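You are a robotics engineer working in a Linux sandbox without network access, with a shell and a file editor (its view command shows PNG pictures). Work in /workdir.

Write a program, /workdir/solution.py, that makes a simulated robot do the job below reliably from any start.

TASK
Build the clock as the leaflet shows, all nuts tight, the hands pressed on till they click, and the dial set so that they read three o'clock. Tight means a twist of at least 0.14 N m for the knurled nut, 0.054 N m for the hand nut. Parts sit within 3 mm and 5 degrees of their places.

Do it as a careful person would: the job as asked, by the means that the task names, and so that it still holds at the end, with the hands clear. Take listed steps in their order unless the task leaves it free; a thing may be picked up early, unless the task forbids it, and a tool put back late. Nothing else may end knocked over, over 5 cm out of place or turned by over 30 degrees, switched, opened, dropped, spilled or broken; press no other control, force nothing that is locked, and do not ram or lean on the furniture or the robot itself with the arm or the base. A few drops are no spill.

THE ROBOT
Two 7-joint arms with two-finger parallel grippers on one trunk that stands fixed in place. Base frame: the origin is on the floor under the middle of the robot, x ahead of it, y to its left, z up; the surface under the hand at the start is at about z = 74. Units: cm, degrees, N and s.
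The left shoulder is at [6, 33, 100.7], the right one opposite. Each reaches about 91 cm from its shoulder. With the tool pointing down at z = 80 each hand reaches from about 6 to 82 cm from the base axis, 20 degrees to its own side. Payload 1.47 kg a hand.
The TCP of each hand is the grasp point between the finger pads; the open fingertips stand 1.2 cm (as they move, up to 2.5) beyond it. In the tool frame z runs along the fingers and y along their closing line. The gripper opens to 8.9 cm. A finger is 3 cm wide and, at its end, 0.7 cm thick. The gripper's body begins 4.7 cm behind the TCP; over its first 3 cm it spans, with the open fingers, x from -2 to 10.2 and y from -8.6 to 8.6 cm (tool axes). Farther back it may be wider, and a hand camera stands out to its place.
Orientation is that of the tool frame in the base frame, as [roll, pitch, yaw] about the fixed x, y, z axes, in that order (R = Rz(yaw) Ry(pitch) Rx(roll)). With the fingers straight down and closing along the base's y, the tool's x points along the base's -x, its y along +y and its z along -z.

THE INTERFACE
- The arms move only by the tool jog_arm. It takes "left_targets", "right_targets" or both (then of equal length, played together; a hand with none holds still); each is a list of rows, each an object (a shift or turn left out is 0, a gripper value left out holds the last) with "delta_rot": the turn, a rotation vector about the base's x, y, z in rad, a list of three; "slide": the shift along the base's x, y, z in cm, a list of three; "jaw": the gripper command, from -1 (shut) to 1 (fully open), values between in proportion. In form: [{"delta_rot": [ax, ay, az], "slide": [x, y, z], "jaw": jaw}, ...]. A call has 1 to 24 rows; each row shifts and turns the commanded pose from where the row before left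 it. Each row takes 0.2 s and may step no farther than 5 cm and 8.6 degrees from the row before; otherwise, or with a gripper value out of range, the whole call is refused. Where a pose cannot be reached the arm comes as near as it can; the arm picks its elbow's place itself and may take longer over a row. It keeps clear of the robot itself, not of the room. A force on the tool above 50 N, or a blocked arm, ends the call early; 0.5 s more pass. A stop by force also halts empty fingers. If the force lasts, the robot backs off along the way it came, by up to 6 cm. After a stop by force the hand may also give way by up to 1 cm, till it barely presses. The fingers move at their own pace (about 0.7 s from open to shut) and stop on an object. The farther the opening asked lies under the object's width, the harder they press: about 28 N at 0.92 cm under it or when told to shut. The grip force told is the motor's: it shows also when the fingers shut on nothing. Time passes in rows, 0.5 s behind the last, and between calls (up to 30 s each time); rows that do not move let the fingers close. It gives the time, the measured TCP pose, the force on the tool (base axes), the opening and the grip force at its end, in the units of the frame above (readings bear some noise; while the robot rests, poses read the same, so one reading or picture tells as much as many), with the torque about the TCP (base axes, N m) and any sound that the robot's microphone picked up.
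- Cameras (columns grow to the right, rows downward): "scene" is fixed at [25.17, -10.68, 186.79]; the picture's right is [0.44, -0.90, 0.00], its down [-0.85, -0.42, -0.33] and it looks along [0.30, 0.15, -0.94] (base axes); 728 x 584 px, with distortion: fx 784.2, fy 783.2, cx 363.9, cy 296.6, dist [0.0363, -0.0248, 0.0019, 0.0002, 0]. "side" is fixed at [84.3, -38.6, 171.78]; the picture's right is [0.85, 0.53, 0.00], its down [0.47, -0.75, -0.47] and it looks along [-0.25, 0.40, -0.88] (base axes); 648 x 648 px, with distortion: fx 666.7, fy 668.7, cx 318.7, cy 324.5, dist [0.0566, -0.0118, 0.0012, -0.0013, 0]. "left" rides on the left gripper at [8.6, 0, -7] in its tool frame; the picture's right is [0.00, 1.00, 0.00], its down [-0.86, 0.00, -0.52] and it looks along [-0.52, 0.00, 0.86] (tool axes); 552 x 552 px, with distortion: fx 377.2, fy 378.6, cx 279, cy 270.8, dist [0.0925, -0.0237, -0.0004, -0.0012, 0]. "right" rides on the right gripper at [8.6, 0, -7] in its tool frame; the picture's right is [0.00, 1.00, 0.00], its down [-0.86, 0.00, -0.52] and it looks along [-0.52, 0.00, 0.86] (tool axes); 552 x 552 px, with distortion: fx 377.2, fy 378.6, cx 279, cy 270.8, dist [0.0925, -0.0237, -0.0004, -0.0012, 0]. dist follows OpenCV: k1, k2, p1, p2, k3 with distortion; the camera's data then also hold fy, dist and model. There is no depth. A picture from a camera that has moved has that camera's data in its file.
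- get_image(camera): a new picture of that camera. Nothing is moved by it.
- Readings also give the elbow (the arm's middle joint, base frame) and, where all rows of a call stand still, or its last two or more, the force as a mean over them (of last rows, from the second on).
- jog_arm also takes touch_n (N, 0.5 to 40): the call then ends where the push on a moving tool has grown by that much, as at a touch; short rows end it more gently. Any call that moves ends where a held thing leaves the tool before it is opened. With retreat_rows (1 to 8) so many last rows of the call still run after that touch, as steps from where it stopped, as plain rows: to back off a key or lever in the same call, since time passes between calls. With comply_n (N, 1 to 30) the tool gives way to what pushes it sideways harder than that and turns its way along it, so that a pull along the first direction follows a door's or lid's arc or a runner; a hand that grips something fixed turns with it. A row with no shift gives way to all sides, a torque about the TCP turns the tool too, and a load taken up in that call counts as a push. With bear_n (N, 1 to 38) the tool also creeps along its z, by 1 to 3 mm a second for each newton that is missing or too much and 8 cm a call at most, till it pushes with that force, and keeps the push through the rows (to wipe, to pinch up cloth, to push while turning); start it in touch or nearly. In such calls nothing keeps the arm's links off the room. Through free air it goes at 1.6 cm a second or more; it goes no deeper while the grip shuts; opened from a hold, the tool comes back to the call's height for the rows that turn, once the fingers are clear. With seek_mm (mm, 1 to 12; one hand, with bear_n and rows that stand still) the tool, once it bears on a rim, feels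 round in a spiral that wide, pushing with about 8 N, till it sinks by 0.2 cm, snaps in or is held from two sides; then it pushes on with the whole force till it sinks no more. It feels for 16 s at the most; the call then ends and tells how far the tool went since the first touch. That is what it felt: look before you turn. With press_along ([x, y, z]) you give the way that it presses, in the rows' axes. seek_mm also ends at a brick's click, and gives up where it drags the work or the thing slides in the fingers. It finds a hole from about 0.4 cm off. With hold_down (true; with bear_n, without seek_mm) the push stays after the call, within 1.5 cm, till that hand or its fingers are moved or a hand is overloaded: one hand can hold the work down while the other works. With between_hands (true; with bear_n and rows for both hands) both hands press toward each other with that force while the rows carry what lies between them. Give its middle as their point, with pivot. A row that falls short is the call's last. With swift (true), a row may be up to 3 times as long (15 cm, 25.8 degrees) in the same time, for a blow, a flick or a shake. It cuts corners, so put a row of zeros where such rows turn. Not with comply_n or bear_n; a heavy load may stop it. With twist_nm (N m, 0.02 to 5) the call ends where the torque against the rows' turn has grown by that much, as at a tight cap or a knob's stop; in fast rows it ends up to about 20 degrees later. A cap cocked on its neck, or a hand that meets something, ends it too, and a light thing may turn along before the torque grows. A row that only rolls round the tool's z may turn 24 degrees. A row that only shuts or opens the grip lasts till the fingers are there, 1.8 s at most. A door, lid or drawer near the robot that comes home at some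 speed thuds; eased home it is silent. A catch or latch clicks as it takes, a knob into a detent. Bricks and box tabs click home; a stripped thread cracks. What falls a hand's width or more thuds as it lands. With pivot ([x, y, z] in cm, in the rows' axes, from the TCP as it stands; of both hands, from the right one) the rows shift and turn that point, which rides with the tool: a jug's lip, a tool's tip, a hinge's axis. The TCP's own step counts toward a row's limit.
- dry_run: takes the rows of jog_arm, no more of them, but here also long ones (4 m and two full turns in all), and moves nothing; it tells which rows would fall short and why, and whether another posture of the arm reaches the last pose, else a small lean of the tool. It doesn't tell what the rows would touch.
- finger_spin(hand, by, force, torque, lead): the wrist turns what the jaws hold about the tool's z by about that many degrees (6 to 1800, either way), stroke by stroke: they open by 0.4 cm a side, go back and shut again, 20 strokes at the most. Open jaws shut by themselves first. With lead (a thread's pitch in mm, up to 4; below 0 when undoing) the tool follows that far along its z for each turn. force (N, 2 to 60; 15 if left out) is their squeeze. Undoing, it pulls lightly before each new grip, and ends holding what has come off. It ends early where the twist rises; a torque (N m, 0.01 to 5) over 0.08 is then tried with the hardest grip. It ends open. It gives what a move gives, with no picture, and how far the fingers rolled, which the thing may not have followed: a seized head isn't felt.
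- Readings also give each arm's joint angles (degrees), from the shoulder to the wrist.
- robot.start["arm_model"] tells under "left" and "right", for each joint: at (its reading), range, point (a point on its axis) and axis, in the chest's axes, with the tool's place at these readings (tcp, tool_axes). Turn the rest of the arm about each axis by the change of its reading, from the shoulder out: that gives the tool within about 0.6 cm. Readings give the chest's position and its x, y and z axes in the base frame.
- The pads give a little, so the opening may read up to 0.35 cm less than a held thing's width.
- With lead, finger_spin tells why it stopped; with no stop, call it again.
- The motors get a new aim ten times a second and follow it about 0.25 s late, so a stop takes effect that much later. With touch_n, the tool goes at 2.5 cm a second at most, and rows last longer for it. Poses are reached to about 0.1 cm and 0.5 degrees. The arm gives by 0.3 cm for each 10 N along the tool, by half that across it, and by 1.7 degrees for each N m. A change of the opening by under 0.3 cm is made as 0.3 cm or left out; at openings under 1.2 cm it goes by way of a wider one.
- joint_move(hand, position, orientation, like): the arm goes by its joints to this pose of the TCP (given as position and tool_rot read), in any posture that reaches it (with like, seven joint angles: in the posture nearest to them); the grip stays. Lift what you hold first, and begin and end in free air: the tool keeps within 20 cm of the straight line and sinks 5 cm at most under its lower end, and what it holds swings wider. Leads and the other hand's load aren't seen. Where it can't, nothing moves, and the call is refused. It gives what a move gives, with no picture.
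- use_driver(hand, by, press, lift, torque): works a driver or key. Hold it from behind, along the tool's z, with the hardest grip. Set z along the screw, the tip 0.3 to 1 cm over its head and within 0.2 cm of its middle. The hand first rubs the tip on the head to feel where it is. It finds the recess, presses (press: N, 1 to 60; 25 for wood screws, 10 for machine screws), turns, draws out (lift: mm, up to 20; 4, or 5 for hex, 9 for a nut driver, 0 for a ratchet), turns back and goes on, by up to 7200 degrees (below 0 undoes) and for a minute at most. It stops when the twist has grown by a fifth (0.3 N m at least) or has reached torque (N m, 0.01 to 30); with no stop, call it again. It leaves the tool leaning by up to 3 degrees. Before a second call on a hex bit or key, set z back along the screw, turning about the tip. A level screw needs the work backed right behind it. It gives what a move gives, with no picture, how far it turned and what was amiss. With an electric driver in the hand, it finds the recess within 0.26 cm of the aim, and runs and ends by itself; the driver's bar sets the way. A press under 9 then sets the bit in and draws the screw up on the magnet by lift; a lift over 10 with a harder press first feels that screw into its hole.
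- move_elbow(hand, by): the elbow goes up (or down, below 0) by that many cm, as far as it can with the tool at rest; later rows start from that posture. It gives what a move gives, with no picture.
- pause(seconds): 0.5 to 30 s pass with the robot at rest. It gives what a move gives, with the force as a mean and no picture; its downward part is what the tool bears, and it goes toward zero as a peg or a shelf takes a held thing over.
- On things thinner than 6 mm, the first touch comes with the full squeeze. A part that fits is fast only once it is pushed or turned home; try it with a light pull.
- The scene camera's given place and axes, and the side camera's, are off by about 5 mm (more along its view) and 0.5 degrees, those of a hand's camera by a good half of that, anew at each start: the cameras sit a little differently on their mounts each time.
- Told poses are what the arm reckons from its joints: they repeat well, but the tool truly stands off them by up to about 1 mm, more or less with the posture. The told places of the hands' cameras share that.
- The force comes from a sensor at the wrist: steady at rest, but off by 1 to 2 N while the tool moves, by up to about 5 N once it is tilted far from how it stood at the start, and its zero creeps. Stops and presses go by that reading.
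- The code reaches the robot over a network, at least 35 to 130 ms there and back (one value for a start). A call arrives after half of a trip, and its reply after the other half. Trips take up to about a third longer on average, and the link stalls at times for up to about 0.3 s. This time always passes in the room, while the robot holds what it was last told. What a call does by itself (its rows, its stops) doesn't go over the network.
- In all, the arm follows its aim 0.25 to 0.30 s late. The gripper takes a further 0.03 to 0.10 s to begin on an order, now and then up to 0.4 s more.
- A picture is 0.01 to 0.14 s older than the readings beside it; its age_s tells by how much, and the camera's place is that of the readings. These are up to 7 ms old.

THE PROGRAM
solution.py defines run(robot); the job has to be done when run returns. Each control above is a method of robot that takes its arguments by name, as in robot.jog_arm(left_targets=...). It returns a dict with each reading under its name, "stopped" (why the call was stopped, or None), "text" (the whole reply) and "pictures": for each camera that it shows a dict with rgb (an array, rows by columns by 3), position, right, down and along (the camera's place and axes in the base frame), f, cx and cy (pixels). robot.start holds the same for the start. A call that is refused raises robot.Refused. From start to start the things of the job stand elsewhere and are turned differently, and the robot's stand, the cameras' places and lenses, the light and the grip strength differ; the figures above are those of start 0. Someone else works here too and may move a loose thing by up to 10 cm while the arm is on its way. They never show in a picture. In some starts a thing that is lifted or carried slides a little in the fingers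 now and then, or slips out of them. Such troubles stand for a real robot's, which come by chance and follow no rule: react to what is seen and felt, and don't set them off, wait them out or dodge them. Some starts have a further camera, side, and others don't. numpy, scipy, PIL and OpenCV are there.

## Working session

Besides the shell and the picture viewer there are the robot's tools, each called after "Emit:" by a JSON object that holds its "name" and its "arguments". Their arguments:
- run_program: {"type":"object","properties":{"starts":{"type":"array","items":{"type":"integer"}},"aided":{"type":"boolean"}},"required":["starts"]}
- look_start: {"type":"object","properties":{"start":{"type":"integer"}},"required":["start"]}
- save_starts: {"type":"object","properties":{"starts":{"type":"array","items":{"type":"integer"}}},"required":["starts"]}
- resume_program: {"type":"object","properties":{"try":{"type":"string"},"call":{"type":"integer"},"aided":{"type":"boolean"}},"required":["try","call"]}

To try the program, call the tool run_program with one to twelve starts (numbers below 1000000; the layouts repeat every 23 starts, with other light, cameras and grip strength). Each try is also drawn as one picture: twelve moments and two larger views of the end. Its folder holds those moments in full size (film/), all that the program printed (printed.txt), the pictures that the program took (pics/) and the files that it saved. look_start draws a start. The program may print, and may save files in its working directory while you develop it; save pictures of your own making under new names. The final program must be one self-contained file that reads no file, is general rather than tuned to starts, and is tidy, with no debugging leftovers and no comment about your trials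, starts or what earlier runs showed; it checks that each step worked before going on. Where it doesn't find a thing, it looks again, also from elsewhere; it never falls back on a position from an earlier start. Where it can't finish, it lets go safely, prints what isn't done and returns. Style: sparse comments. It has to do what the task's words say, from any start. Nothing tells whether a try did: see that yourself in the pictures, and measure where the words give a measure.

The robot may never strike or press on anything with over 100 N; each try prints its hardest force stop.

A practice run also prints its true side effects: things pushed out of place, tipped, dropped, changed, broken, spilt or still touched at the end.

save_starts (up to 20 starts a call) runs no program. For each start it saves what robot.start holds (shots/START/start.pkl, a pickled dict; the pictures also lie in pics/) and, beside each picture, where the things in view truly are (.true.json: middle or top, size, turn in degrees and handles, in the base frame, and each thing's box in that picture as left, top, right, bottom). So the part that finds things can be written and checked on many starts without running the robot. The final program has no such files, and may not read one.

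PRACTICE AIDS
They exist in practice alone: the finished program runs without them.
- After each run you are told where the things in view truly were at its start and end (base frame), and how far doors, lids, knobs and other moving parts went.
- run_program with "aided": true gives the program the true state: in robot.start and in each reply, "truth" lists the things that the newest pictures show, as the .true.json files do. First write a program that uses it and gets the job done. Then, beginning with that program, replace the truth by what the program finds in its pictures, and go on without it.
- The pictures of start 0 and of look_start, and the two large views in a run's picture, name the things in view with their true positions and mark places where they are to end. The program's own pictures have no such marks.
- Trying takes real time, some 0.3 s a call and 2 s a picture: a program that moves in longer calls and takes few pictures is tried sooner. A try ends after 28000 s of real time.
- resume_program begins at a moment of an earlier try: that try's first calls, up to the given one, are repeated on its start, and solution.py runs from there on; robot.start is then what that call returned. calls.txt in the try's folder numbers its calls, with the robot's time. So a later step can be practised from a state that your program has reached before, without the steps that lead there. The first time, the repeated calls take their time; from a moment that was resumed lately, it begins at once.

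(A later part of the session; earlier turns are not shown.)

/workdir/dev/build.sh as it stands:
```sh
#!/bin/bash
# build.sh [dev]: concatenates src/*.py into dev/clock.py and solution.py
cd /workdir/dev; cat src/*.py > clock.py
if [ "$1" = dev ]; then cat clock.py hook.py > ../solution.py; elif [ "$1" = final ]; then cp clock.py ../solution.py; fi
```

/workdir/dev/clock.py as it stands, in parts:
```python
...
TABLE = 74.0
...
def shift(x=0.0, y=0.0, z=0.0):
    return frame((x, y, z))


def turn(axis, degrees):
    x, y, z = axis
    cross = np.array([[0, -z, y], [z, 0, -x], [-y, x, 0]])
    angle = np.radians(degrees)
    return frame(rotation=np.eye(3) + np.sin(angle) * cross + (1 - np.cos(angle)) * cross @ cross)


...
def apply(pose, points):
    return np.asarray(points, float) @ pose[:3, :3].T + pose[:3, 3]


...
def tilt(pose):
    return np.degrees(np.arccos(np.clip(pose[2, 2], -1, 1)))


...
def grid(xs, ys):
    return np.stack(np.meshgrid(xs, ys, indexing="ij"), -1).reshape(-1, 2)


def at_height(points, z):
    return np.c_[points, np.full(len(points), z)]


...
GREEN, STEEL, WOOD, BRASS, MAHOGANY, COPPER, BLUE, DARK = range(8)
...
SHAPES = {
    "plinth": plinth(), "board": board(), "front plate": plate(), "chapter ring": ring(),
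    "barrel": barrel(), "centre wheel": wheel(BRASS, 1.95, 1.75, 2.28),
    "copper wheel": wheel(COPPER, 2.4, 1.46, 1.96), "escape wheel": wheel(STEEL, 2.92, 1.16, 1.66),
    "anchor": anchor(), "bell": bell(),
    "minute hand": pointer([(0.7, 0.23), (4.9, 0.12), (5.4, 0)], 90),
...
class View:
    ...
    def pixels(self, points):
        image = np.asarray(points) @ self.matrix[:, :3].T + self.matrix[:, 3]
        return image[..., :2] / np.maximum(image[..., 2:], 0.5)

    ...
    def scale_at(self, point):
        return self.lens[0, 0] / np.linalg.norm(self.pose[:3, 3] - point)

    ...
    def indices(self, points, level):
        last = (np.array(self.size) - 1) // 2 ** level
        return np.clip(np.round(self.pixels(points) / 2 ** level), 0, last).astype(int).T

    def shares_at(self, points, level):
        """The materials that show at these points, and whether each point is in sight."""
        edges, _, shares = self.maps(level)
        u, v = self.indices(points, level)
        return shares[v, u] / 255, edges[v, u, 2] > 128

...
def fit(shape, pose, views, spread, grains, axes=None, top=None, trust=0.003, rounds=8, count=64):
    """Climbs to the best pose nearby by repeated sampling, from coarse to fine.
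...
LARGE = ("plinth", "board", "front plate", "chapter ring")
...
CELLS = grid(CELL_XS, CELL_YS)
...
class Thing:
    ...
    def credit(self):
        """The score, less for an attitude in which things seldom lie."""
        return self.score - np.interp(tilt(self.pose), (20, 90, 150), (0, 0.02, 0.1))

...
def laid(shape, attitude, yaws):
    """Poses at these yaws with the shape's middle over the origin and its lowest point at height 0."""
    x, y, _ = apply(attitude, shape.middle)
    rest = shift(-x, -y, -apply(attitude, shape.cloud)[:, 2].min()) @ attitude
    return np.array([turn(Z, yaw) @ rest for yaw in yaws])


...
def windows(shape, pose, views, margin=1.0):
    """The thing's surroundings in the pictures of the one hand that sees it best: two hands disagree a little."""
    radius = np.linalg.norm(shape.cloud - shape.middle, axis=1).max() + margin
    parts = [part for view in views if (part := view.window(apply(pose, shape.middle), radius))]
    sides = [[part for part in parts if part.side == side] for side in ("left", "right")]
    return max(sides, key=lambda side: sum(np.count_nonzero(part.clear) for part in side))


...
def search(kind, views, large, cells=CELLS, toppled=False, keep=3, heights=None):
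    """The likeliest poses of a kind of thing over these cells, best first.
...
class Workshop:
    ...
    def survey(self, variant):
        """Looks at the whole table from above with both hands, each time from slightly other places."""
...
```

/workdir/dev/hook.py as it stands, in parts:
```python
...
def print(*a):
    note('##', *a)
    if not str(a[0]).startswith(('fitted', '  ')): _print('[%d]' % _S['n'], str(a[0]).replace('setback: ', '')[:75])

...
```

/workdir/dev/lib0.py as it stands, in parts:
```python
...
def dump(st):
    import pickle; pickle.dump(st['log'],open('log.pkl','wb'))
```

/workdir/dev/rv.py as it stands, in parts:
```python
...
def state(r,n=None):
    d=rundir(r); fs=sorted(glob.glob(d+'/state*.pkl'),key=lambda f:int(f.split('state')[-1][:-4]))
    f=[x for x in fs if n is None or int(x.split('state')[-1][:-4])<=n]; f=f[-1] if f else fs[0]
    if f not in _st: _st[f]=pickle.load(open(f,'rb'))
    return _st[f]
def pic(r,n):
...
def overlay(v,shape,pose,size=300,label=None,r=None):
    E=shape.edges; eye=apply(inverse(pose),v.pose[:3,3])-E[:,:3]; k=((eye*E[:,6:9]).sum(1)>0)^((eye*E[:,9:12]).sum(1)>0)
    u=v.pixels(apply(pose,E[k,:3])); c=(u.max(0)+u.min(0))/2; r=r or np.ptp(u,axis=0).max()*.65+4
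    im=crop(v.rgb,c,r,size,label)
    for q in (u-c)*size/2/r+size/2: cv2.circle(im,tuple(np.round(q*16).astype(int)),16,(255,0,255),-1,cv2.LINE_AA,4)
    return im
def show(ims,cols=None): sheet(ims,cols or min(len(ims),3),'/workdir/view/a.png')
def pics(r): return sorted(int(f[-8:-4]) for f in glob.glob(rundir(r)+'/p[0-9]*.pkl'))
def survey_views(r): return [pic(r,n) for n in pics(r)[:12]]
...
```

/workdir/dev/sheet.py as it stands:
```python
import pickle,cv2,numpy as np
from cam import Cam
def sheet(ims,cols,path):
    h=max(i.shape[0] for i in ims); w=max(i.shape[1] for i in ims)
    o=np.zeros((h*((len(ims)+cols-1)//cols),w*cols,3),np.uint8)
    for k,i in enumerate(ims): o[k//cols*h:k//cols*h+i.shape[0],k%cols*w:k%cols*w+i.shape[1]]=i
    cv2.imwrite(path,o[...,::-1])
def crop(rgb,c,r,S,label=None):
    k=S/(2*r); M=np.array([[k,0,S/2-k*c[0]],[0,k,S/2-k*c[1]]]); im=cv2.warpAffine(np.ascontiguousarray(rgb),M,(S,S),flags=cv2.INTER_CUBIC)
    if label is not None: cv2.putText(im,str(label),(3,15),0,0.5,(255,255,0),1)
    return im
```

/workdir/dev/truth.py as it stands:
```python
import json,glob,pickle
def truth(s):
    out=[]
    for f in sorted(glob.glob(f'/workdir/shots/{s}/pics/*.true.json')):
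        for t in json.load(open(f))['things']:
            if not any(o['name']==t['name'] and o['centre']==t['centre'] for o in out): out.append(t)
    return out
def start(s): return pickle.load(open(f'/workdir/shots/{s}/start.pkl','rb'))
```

```bash
cd /workdir/dev; cat reports.py; cat ts.py; cat t5.py; cat t9.py; cat t22.py; nproc; free -g
```

```text
after(Job, 'survey', lambda j, o, v: ''.join('\n   s%.2f ' % t.score + versus(t.kind, t.pose, _S['all']) for t in [j.plinth] + j.loose))
after(Job, 'track_plinth', lambda j, o, *a: 's%.2f ' % j.plinth.score + versus('plinth', j.plinth.pose))
after(Job, 'track', lambda j, o, t, views: '%s s%.2f ' % (o, t.score) + versus(t.kind, t.pose))
after(Job, 'gauge', lambda j, o, arm, view, *a: 's%.2f inhand %s lean %.1f ' % (arm.held.score, arm.held.pose[:3, 3], 180 - tilt(arm.held.pose)) + versus(arm.held.kind, view.tool @ arm.held.pose))
after(Job, 'plan_pick', lambda j, o, t, step: o and 'cost %.1f %s direct %s w%.1f pitch %.0f lean %.0f' % (o.cost, o.arm.side, o.direct, o.grip.width, o.load().pitch, 180 - tilt(o.tool)))
after(Job, 'inspect', lambda j, o, view, step, yaw, h: 'None' if o is None else 's%.2f dz %.2f yaw %.1f ' % (o.score, o.pose[2, 3] - h, heading(o.pose)) + versus(o.kind, j.plinth.pose @ o.pose))
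after(Job, 'lower', lambda j, o, arm, step: '%s dz %.2f off %s' % (o, j.height(arm) - step.rest, (arm.pose @ arm.held.pose - j.goal(step, 0))[:2, 3]))
after(Job, 'search_clock', lambda j, o, step: o and 's%.2f ' % o.score + versus(o.kind, o.pose))
after(Job, 'feel_for', lambda j, o, step: bool(o))
after(Job, 'press', lambda j, o, *a: o)
after(Job, 'is_fast', lambda j, o, *a: o)
after(Job, 'recheck', lambda j, view, arm: 'slid %.2f ' % apart(arm.held.pose, arm.held.gauged) + versus(arm.held.kind, view.tool @ arm.held.pose))
_low = low_path
def low_path(*a):
    p = _low(*a)
    if p is None: note('low_path: None')
    return p
if CFG.get('nospin'):
    def _screw(self, arm, step, hold): pass
    Job.screw = _screw
if CFG.get('drop'):
    _follow = Arm.follow; _D = dict(rng=None, last=None)
    def follow(self, path):
        if _D['rng'] is None: _D['rng'] = np.random.default_rng(int(abs(path[0][0, 3]) * 1e4) + CFG.get('seed', 0))
        rng = _D['rng']; key = (self.held.kind, _S.get('left'))
        if key != _D['last'] and len(path) > 6 and (not CFG.get('kinds') or self.held.kind in CFG['kinds']):
            _D['last'] = key
            if rng.random() < CFG['drop']:
                k = min(len(path) - 3, rng.integers(*CFG.get('rows', (4, 13))))
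                rows = [jog_row(b[:3, 3] - a[:3, 3], rotation_between(a, b)) for a, b in zip([self.pose, *path[1:k + 2]], path[1:k + 3])]
                rows[k - 1]['jaw'] = jaw(self.held.grip.width + 0.8)
                kind, self.held = self.held.kind, None
                self.jog(rows)
                raise Setback(f'TEST drop of the {kind}')
        return _follow(self, path)
    Arm.follow = follow
# inventory on surveys of runs: ts.py RUN[:firstpic] ...
from rv import *
def stock(r,n0=0):
    N=[n for n in pics(r) if n>=n0][:12]; V=[pic(r,n) for n in N]; T=all_truth(V); t0=time.time()
    J=job(r,n0)
    if not n0: J.fitted=[]; J.todo=STEPS
    J.find_plinth(V); C=[J.plinth]+J.built(); F=take_stock([s.kind for s in J.todo],V,C,[],np.any([np.linalg.norm(CELLS-(6,y),axis=1)<88 for y in (33,-33)],0)); t1=time.time(); out=[]
    J.loose=F; J.ground=Ground(V,C+F); F=F+C[:1]; used=[]
    for t in T:
        k=t['kind']
        if k not in SHAPES or (t['centre'][2]>78 and k!='plinth'): continue
        sh=SHAPES[k]; c=(sh.cloud.min(0)+sh.cloud.max(0))/2
        G=sorted([f for f in F if f.kind==k],key=lambda f:np.linalg.norm(apply(f.pose,c)-t['centre']))
        if not G or np.linalg.norm(apply(G[0].pose,c)-t['centre'])>4: out.append(k+' MISSING'); continue
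        f=G[0]; used.append(f); e=np.linalg.norm(apply(f.pose,c)-t['centre']); y=wrap(heading(f.pose)-t['yaw'],sh.period) if sh.period else 0
        if e>.45 or abs(y)>3 or abs(tilt(f.pose)-t['tilt'])>3 or f.score<.45 or t['tilt']>20: out.append('%s s%.2f e%.1f y%.0f t%.0f/%s'%(k[:8],f.score,e,y,tilt(f.pose),t['tilt']))
    out+=['FALSE %s s%.2f %s'%(f.kind,f.score,f.middle.round()) for f in F if f not in used]
    print(r,n0,'%.0fs'%(t1-t0),'; '.join(out),flush=True); return J,V
if __name__=='__main__':
  for a in sys.argv[1:]:
    r,_,n=a.partition(':'); J,V=stock(r,int(n or 0))
    if not n: pickle.dump(([(f.kind,f.pose,f.score) for f in [J.plinth]+J.loose],J.ground),open('stock/%d.pkl'%(int(r.split('start')[1])%23+46),'wb'))
# planner dry run on all layouts, from truth (tilted parts from stock files where there are some)
from rv import *
class Rob: pass
def setup(lay):
    r=Rob(); r.start=TR.start(lay); J=Job(r); f=f'stock/{lay+46}.pkl'
    if os.path.exists(f):
        F,J.ground=pickle.load(open(f,'rb')); F=[Thing(*x) for x in F]
    else:
        F=[]; J.ground=pickle.load(open('stock/46.pkl','rb'))[1]; c=getattr(J.ground,'cloud',None); c=J.ground.bulky if c is None else c; J.ground.cloud=c[c[:,0]>88]; J.ground.bare[:]=True
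        for t in TR.truth(lay):
            k=NAME.get(t['name'],t['name'])
            if k in SHAPES:
                sh=SHAPES[k]; c=(sh.cloud.min(0)+sh.cloud.max(0))/2
                F.append(Thing(k,frame([*t['centre'][:2],max(74,t['foot_top_z'][0])])@turn(Z,t['yaw'])@shift(-c[0],-c[1],0),.6))
    if hasattr(J.ground,'cloud'): c=J.ground.cloud; J.ground.low=c[c[:,2]<=REST_TOP]; J.ground.bulky=c[c[:,2]>REST_TOP]
    J.plinth=[f for f in F if f.kind=='plinth'][0]; J.loose=[f for f in F if f is not J.plinth]
    for a in J.arms: a.pose=a.home
    return J
def dry(J,st):
    o=''; worst=0
    for it in range(4):
        T=[t for t in J.loose if t.kind==st.kind]
        if not T: return o+' none',99
        P=[p for t in T if (p:=J.plan_pick(t,st))]
        if not P: J.loose.remove(T[0]); return o+' NOPLAN(%s)'%T[0].middle.round(),99
        p=min(P,key=lambda p:p.cost); a=p.arm; J.loose.remove(p.thing); a.held=p.load(); y=J.plan_fit(a,st); a.pose=shift(z=LIFT)@p.tool
        o+=' %s%s%.0f/%.1f'%(a.side[0].upper(),'' if p.grip is GRIPS[st.kind] else 'w',a.held.pitch,p.cost); worst=max(worst,p.cost)
        G=[J.aim(a,st,y,OVER_PINS)] if y is not None else list(islice(J.rests(a,st,a.held),8))
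        if y is None: G=[shift(z=LIFT)@g for g in G if abs(g[2,2]-G[0][2,2])<.01]
        goal=next((g for g in G if low_path(a,J.other(a),g,J.clutter(),J.ground) is not None),None)
        if goal is None: o+='^'; goal=G[0]
        goal=shift(z=-LIFT)@goal
        a.pose=a.home
        if y is not None: return o,worst
        P=goal@a.held.pose; P=shift(*P[:2,3],TABLE)@turn(Z,heading(P)) if tilt(P)<=STEADY[st.kind] else P; o+='>%s'%('t%.0f'%tilt(P) if tilt(P)>1 else '')
        if tilt(P)>1:
            A=min(SHAPES[st.kind].attitudes,key=lambda A:-A[2,:3]@P[2,:3]); c=apply(P,SHAPES[st.kind].middle)
            P=max(shift(c[0],c[1],TABLE)@laid(SHAPES[st.kind],A,range(0,360,5)),key=lambda Q:Q[:3,2]@P[:3,2])
        J.loose.append(Thing(st.kind,P))
    return o+' STUCK',99
if __name__=='__main__':
  for lay in map(int,sys.argv[1:]):
    J=setup(lay); out=[]; t0=time.time()
    for st in STEPS:
        o,w=dry(J,st); J.fitted.append(Thing(st.kind,shift(*st.at,st.seat)))
        if '>' in o or '^' in o or w>5: out.append(st.kind[:4]+st.kind[-2:]+o)
    print(lay,J.plinth.pose[:2,3].round(),'%.0fs'%(time.time()-t0),'; '.join(out),flush=True)
# coverage of the planner over toppled poses
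from t5 import *
rng=np.random.default_rng(int(sys.argv[1]))
for kind in sys.argv[2:]:
    kind=[k for k in SHAPES if k.startswith(kind)][0]; st=[s for s in STEPS if s.kind==kind][0]; sh=SHAPES[kind]
    for A in sh.attitudes:
        out=[]; t0=time.time()
        for i in range(4):
            J=setup(0); J.loose=[t for t in J.loose if t.kind!=kind]; cl=J.obstacles()
            while True:
                c=np.array([rng.uniform(35,76),rng.uniform(-45,45)])
                if np.linalg.norm(cl[:,:2]-c,axis=1).min()>5: break
            J.loose.append(Thing(kind,shift(*c,TABLE)@laid(sh,A,[rng.uniform(0,360)])[0])); o,w=dry(J,st); out.append(o)
        print(kind[:6],'t%.0f'%tilt(A),A[2,:2],'%.0fs'%(time.time()-t0),' |'.join(out).replace('> L0/','>').replace('> R0/','>'),flush=True)
from rv import *
def closest(r,kind,lo,hi,at=None):
    best=None
    for n in pics(r):
        if lo<=n<=hi:
            v=pic(r,n); C=[t for t in v.T if t['kind']==kind and (at is None or np.linalg.norm(np.subtract(t['centre'][:2],at))<3)]
            if not C: continue
            t=C[0]; u=v.pixels(np.array(t['centre']))
            if (u>60).all() and u[0]<492 and u[1]<400 and v.clear[int(u[1]),int(u[0])]:
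                s=v.scale_at(t['centre'])
                if best is None or s>best[0]: best=(s,v,t,n)
    s,v,t,n=best; print(r,n,t['centre'],t['tilt'],t['yaw'])
    return crop(v.rgb,v.pixels(np.array(t['centre'])),7*s,400,'%s %d'%(r[4:],n))
if __name__=='__main__':
  show([closest('025_start94','anchor',200,330),closest('025_start97','knurled nut',660,730,(66.3,13.2)),closest('025_start102','centre wheel',150,250),closest('025_start104','hand nut',870,975),closest('025_start114','barrel',50,140),closest('025_start92','minute hand',870,1000)],3)
2
               total        used        free      shared  buff/cache   available
Mem:               3           0           3           0           0           3
Swap:              0           0           0
```

```bash
cd /workdir/dev; export OMP_NUM_THREADS=1; ./build.sh; cat > u1.py <<'E'
from rv import *
runs={}
for d in sorted(glob.glob('/workdir/runs/0*_start*')):
    r=os.path.basename(d); s=int(r.split('start')[1])
    if os.path.exists(d+'/p0002.pkl') and glob.glob(d+'/state*.pkl') and int(r[:3])>=14: runs[s%23]=r
print(len(runs), sorted(runs))
xs,ys=np.arange(10,115,.5),np.arange(-90,90,.5); P=at_height(grid(xs,ys),TABLE); ims=[]
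for lay in sorted(runs):
    V=survey_views(runs[lay]); bare=np.zeros(len(P),bool); sight=bare.copy(); col=np.zeros((len(P),3)); n=np.zeros(len(P))
    for v in V:
        sh,seen=v.shares_at(P,1); bare|=seen&(sh[:,GREEN]>.5); sight|=seen
        u,w=v.indices(P,0); col+=v.rgb[w,u]*seen[:,None]; n+=seen
    B=cv2.morphologyEx(bare.reshape(len(xs),-1).astype(np.uint8),cv2.MORPH_OPEN,np.ones((5,5)))
    i,j=np.nonzero(B); print(lay,runs[lay],'x',xs[i.min()],xs[i.max()],'y',ys[j.min()],ys[j.max()])
    im=(col/np.maximum(n,1)[:,None]).reshape(len(xs),-1,3).astype(np.uint8)[::-1,::-1].copy(); cv2.putText(im,str(lay),(3,14),0,.5,(255,255,0)); ims.append(im)
sheet(ims,4,'/workdir/view/a.png')
json.dump(runs,open('layruns.json','w'))
E
python3 u1.py
```

```text
0 []Traceback (most recent call last):
  File "/workdir/dev/u1.py", line 16, in <module>
    sheet(ims,4,'/workdir/view/a.png')
    ~~~~~^^^^^^^^^^^^^^^^^^^^^^^^^^^^^
  File "/workdir/dev/sheet.py", line 4, in sheet
    h=max(i.shape[0] for i in ims); w=max(i.shape[1] for i in ims)
ValueError: max() iterable argument is empty
```

View /workdir/view/a.png

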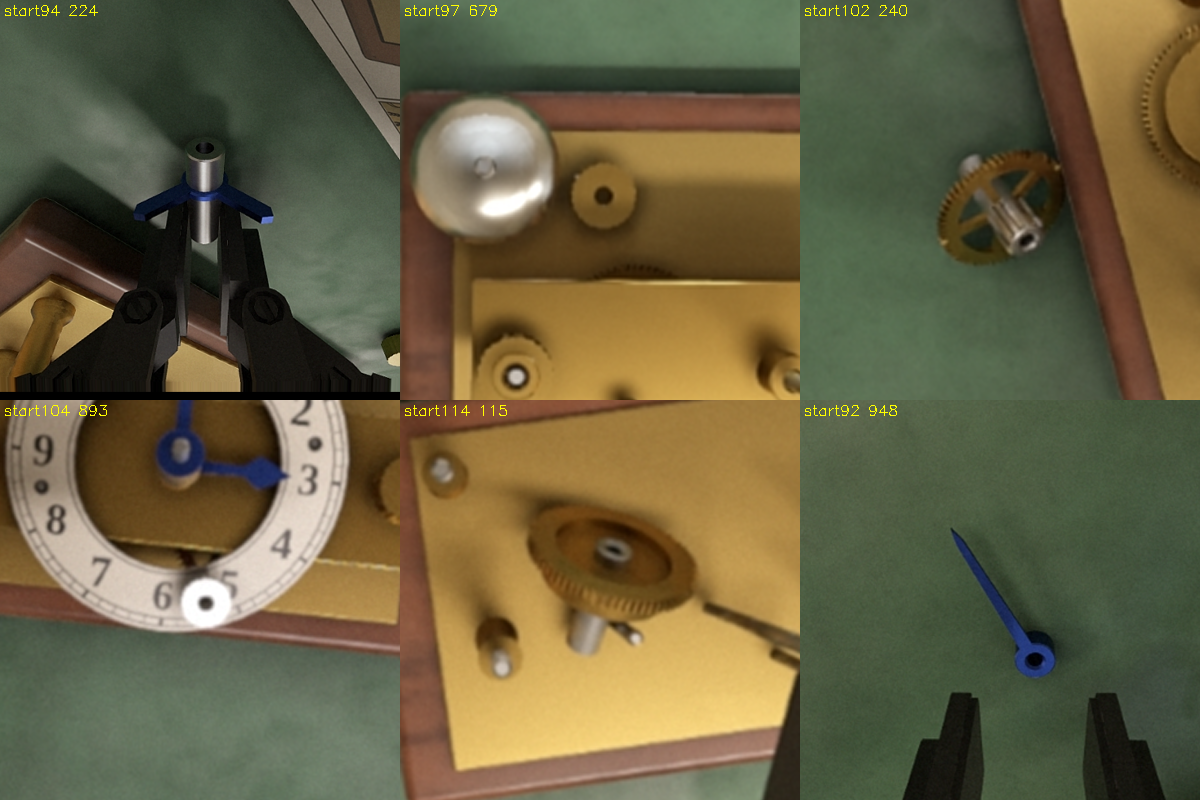

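```bash
cd /workdir/dev; export OMP_NUM_THREADS=1; sed -i "s/os.path.exists(d+'\/p0002.pkl') and/len(glob.glob(d+'\/p00[0-3]*.pkl'))>=12 and/" u1.py; python3 u1.py
```

```text
21 [0, 1, 2, 3, 4, 5, 6, 7, 8, 9, 10, 11, 12, 13, 14, 17, 18, 19, 20, 21, 22]
0 025_start92 x 17.5 97.5 y -60.0 68.0
1 021_start70 x 23.0 97.5 y -71.5 68.5
2 025_start94 x 18.0 97.5 y -71.5 68.0
3 025_start95 x 23.0 97.5 y -71.5 67.5
4 021_start73 x 22.5 97.0 y -71.0 67.0
5 025_start97 x 23.0 97.5 y -60.5 68.5
6 015_start52 x 18.0 97.5 y -65.5 68.0
7 019_start53 x 22.5 97.0 y -72.0 57.5
8 025_start100 x 18.0 97.5 y -71.5 67.5
9 021_start78 x 19.0 97.5 y -72.0 57.5
10 025_start102 x 22.5 97.0 y -71.5 67.5
11 017_start57 x 23.0 97.5 y -71.0 67.5
12 025_start104 x 17.5 98.0 y -70.0 68.0
13 019_start82 x 17.5 97.5 y -72.0 67.0
14 019_start60 x 18.0 97.5 y -71.5 67.5
17 024_start86 x 17.5 97.0 y -71.0 62.5
18 024_start87 x 17.5 97.5 y -71.5 67.0
19 024_start88 x 20.0 97.5 y -66.0 68.5
20 024_start89 x 17.5 98.0 y -71.5 67.5
21 024_start90 x 22.5 97.5 y -71.5 57.5
22 025_start114 x 17.0 97.5 y -71.5 68.0
```

View /workdir/view/a.png

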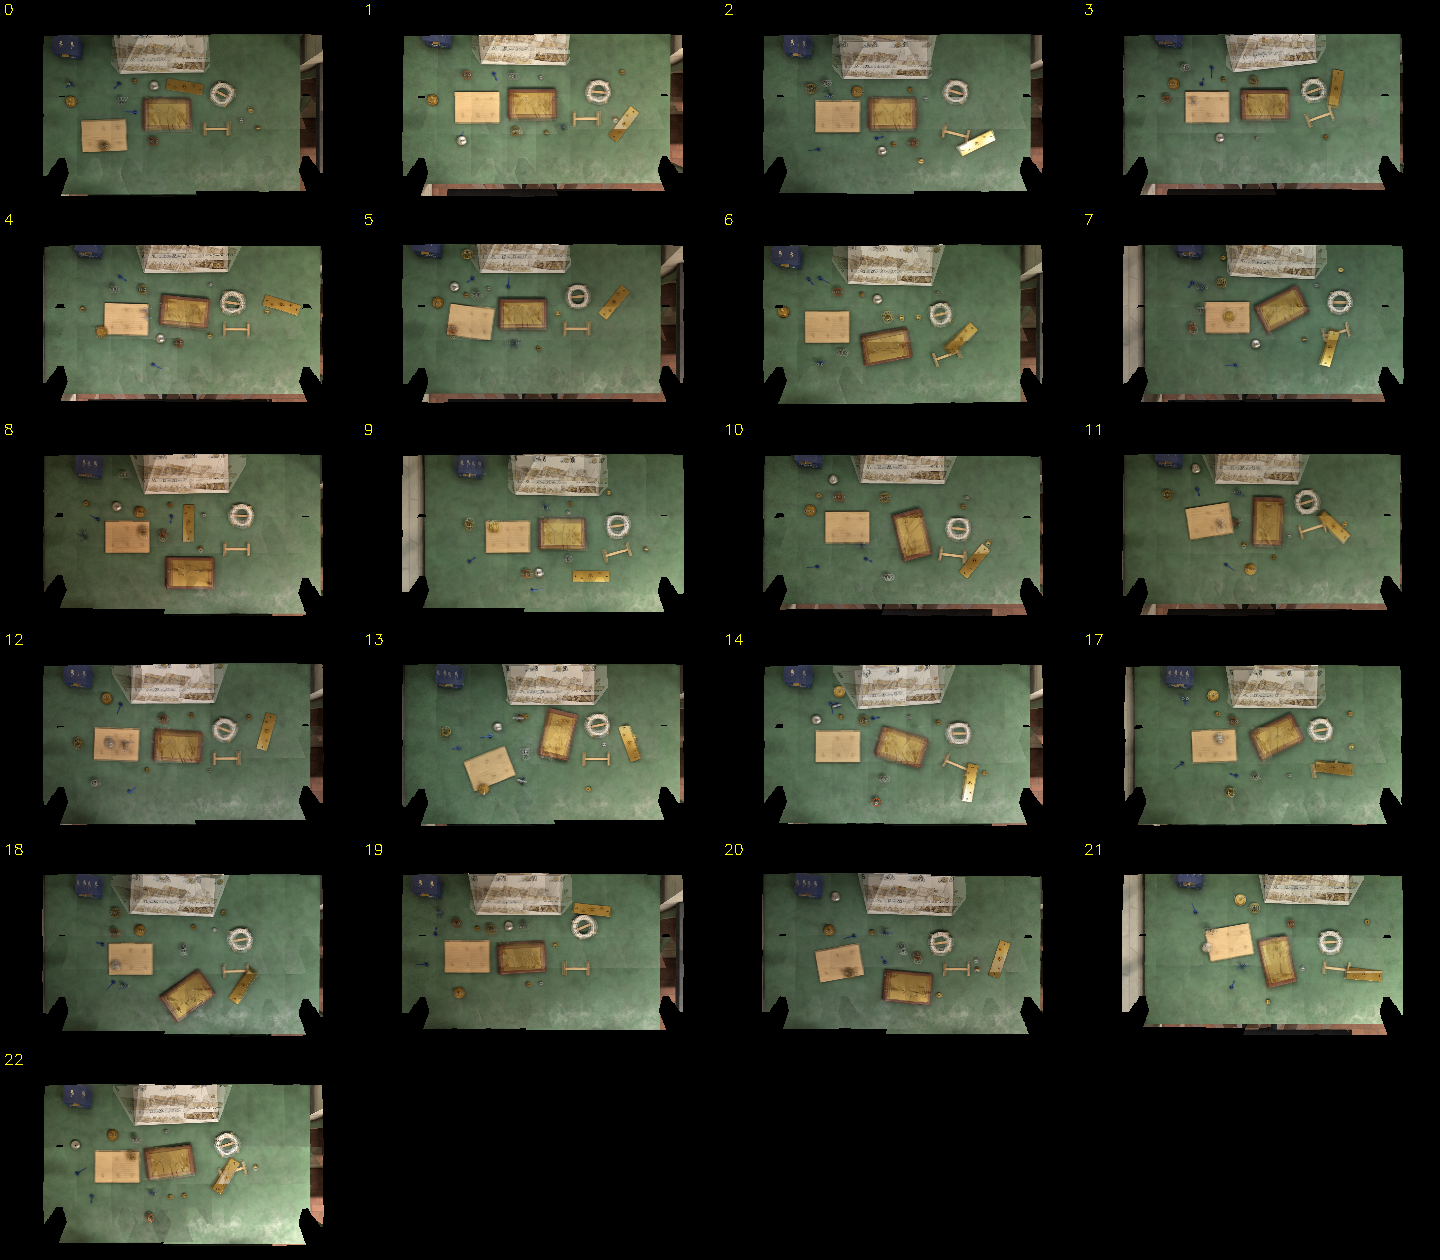

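```bash
cd /workdir/dev; cat > surveys.py <<'E'
# lists surveys (first picture numbers) of runs
import glob,re,sys,os
def surveys(r):
    out=[]; pics=[]
    for l in open(f'/workdir/runs/{r}/trace.txt'):
        if m:=re.match(r'   \.(\d+) pic',l): pics.append(int(m[1]))
        if l.startswith('survey('): out.append(pics[-12])
    return out
if __name__=='__main__':
    for d in sorted(glob.glob('/workdir/runs/'+sys.argv[1])): r=os.path.basename(d); print(r,surveys(r))
E
python3 surveys.py '025*'; python3 surveys.py '024*'; grep -n "setback" /workdir/runs/025_start95/trace.txt | cut -c1-110 | tail -20;  grep -n "setback" /workdir/runs/025_start114/trace.txt | cut -c1-110 | head -20
```

```text
025_start100 [4, 45, 232, 322, 417, 486, 605, 639, 678, 777, 818]
025_start102 [4, 45, 80, 146, 179, 212, 245, 293, 326, 360, 393, 441, 474, 508]
025_start104 [4, 45, 112, 177, 311, 366, 458, 557, 672, 773, 865, 898, 931, 978, 1014, 1047, 1080, 1113, 1153, 1186, 1233]
025_start114 [4, 45, 89, 141, 189, 233, 281, 330, 374, 417, 465, 517]
025_start92 [4, 45, 113, 178, 250, 342, 425, 497, 573, 681, 729, 859, 907, 954, 1002, 1052, 1132, 1203, 1274, 1345, 1416, 1487]
025_start94 [4, 69, 191, 243, 295, 334, 382, 434, 473, 521, 573, 612, 659]
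025_start95 [4, 42, 150, 217, 257, 297, 332, 367, 414, 447, 483, 523, 571, 606]
025_start97 [4, 45, 113, 184, 257, 298, 472, 541, 575, 653, 687, 721, 755, 789, 823, 871, 905, 939, 989, 1023]
024_start71 [4]
024_start86 [4, 69, 476, 509, 542, 575, 608, 634, 660, 686, 712]
024_start87 [4, 108, 317]
024_start88 [4]
024_start89 [4]
024_start90 [4, 81, 248, 419, 464, 526, 570, 608, 646]
024_start91 [4, 260, 286, 312, 338]
59:## setback: the fingers missed the barrel
219:## setback: TEST drop of the copper wheel
321:## setback: TEST drop of the escape wheel
384:## setback: the escape wheel is not where it was seen
447:## setback: the escape wheel is not where it was seen
508:## setback: the left arm did not get through: stopped (left hand): the force on the tool passed its limit 
566:## setback: the left arm did not get through: stopped (left hand): the force on the tool passed its limit 
633:## setback: the escape wheel cannot be grasped where it lies
691:## setback: the escape wheel cannot be grasped where it lies
749:## setback: the left arm did not get through: stopped (left hand): the force on the tool passed its limit 
809:## setback: the escape wheel is not where it was seen
880:## setback: the escape wheel cannot be grasped where it lies
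940:## setback: the left arm did not get through: stopped (left hand): the force on the tool passed its limit 
997:## setback: the left arm did not get through: stopped (left hand): the force on the tool passed its limit 
63:## setback: TEST drop of the barrel
134:## setback: the barrel is not where it was seen
218:## setback: the barrel does not lie still
295:## setback: the barrel is not where it was seen
366:## setback: the barrel is not where it was seen
443:## setback: the barrel is not where it was seen
521:## setback: the fingers missed the barrel
592:## setback: the barrel is not where it was seen
664:## setback: the barrel cannot be grasped where it lies
741:## setback: the fingers missed the barrel
825:## setback: the barrel does not lie still
909:## setback: the fingers missed the barrel
```

```bash
cd /workdir/dev; export OMP_NUM_THREADS=1; cat > u2.py <<'E'
from rv import *
r='025_start95'; ims=[]
for n0 in (217,):
    N=[n for n in pics(r) if n>=n0][:12]
    for n in N:
        v=pic(r,n); C=[t for t in v.T if t['kind']=='escape wheel']
        if C:
            t=C[0]; u=v.pixels(np.array(t['centre'])); print(n,t['centre'],t['tilt'],t['yaw'],u,v.scale_at(t['centre']))
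            ims.append(crop(v.rgb,u,8*v.scale_at(t['centre']),400,str(n)))
show(ims,3)
E
python3 u2.py; python3 ts.py 025_start95:217 025_start114:89
```

```text
217 [85.2, 25.6, 75.8] 131 -16.0 [ 473.45 -203.64] 6.520629373479161
219 [85.2, 25.6, 75.8] 131 -16.0 [ 286.49 -208.95] 6.854527091958267
221 [85.2, 25.6, 75.8] 131 -16.0 [  97.43 -207.23] 6.558230699538335
223 [85.2, 25.6, 75.8] 131 -16.0 [ 94.69 134.79] 9.516893833051665
225 [85.2, 25.6, 75.8] 131 -16.0 [284.38 136.2 ] 10.42718661574964
227 [85.2, 25.6, 75.8] 131 -16.0 [471.79 137.05] 9.385921158475742
230 [85.2, 25.6, 75.8] 131 -16.0 [-515.22 -211.03] 4.13415253933286
232 [85.2, 25.6, 75.8] 131 -16.0 [-302.97 -209.19] 4.900535992330412
234 [85.2, 25.6, 75.8] 131 -16.0 [ -91.19 -204.3 ] 5.782616922572879
236 [85.2, 25.6, 75.8] 131 -16.0 [-96.82 134.06] 7.490527585901223
238 [85.2, 25.6, 75.8] 131 -16.0 [-304.8   131.39] 5.813278008997157
240 [85.2, 25.6, 75.8] 131 -16.0 [-508.54  129.41] 4.63625150922658
025_start95 217 29s escape wheel MISSING; FALSE escape wheel s0.25 [62. 67. 77.]; FALSE knurled nut s0.29 [ 66. -23.  75.]
025_start114 89 15s FALSE barrel s0.36 [ 79. -15.  77.]
```

View /workdir/view/a.png

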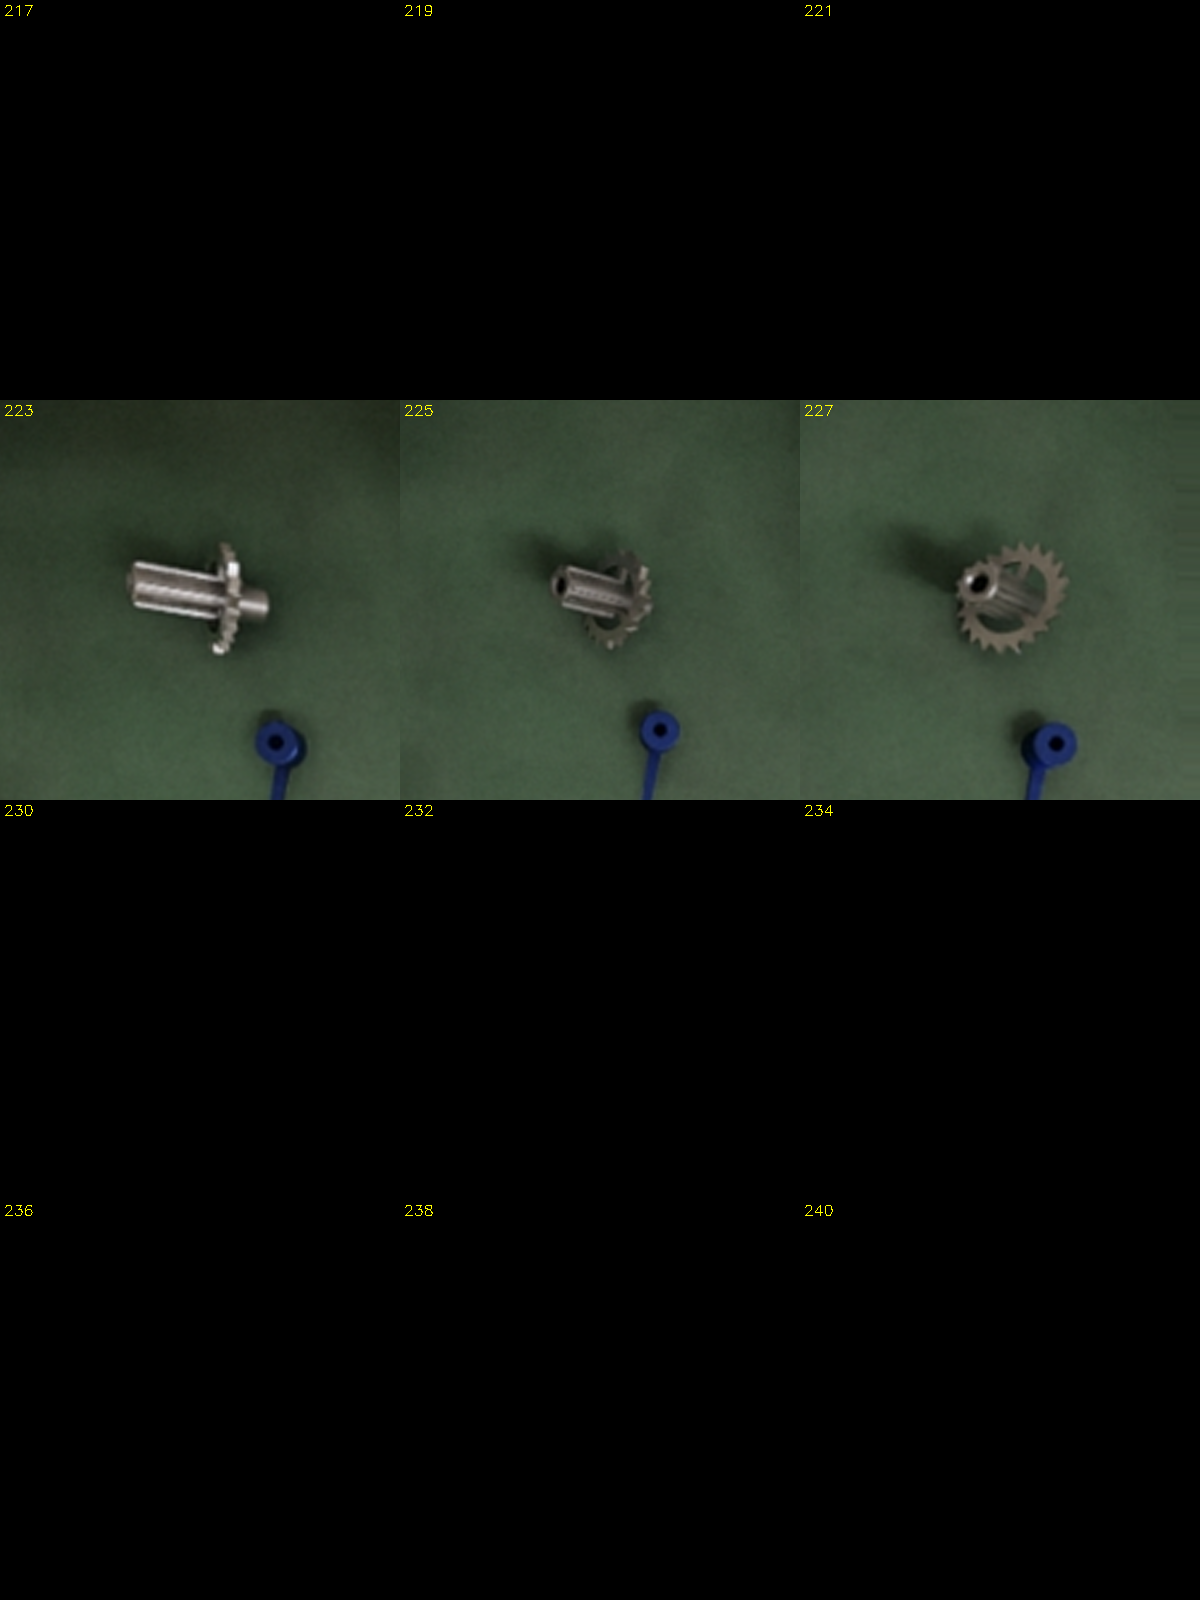

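```bash
cd /workdir/dev; export OMP_NUM_THREADS=1; cat > u3.py <<'E'
from rv import *
for k,s in SHAPES.items():
    if k not in LARGE[:2]: print(k,[round(tilt(a)) for a in s.attitudes])
r='025_start95'; V=[pic(r,n) for n in [n for n in pics(r) if n>=217][:12]]
cells=CELLS[np.linalg.norm(CELLS-(85.2,25.6),axis=1)<5]
F=search('escape wheel',V,[],cells,True)
for f in F: print(f.middle,f.score,tilt(f.pose),f.credit())
sh=SHAPES['escape wheel']; best=[]
for yaw in range(0,360,20):
    P=shift(84.9,25,74)@laid(sh,turn(Y,131),[yaw])[0]; W=windows(sh,P,V,2)
    p,s=fit(sh,P,W,(.7,.7,0,5,5,10),(.4,.2,.1),top=74); best.append((s,p))
s,p=max(best,key=lambda b:b[0]); print(s,apply(p,sh.middle),tilt(p))
show([overlay(v,sh,p,400) for v in V[3:6]])
E
python3 u3.py
```

```text
front plate [129, 161, 129, 90, 90, 90, 90]
chapter ring [90, 90, 90, 90, 90, 90, 90, 90, 90, 180]
barrel [121, 180]
centre wheel [125, 46, 180]
copper wheel [59, 126, 180]
escape wheel [70, 128, 180]
anchor [55, 86, 54, 142, 54, 68, 86, 86, 131, 147, 180]
bell [180]
minute hand [135, 90, 90, 90, 90, 90, 90, 180, 90]
hour hand [136, 136, 90, 90, 90, 90, 90, 90, 180, 90]
knurled nut [90]
hand nut [90]
[85.42 24.74 75.25] 0.26579660710643643 128.06508090641674 0.1950431658978808
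[85.19 25.97 76.36] 0.10129468991179064 49.32274787622403 0.0929167619471552
0.3139207244824263 [85.44 24.92 75.31] 133.21084502324007
```

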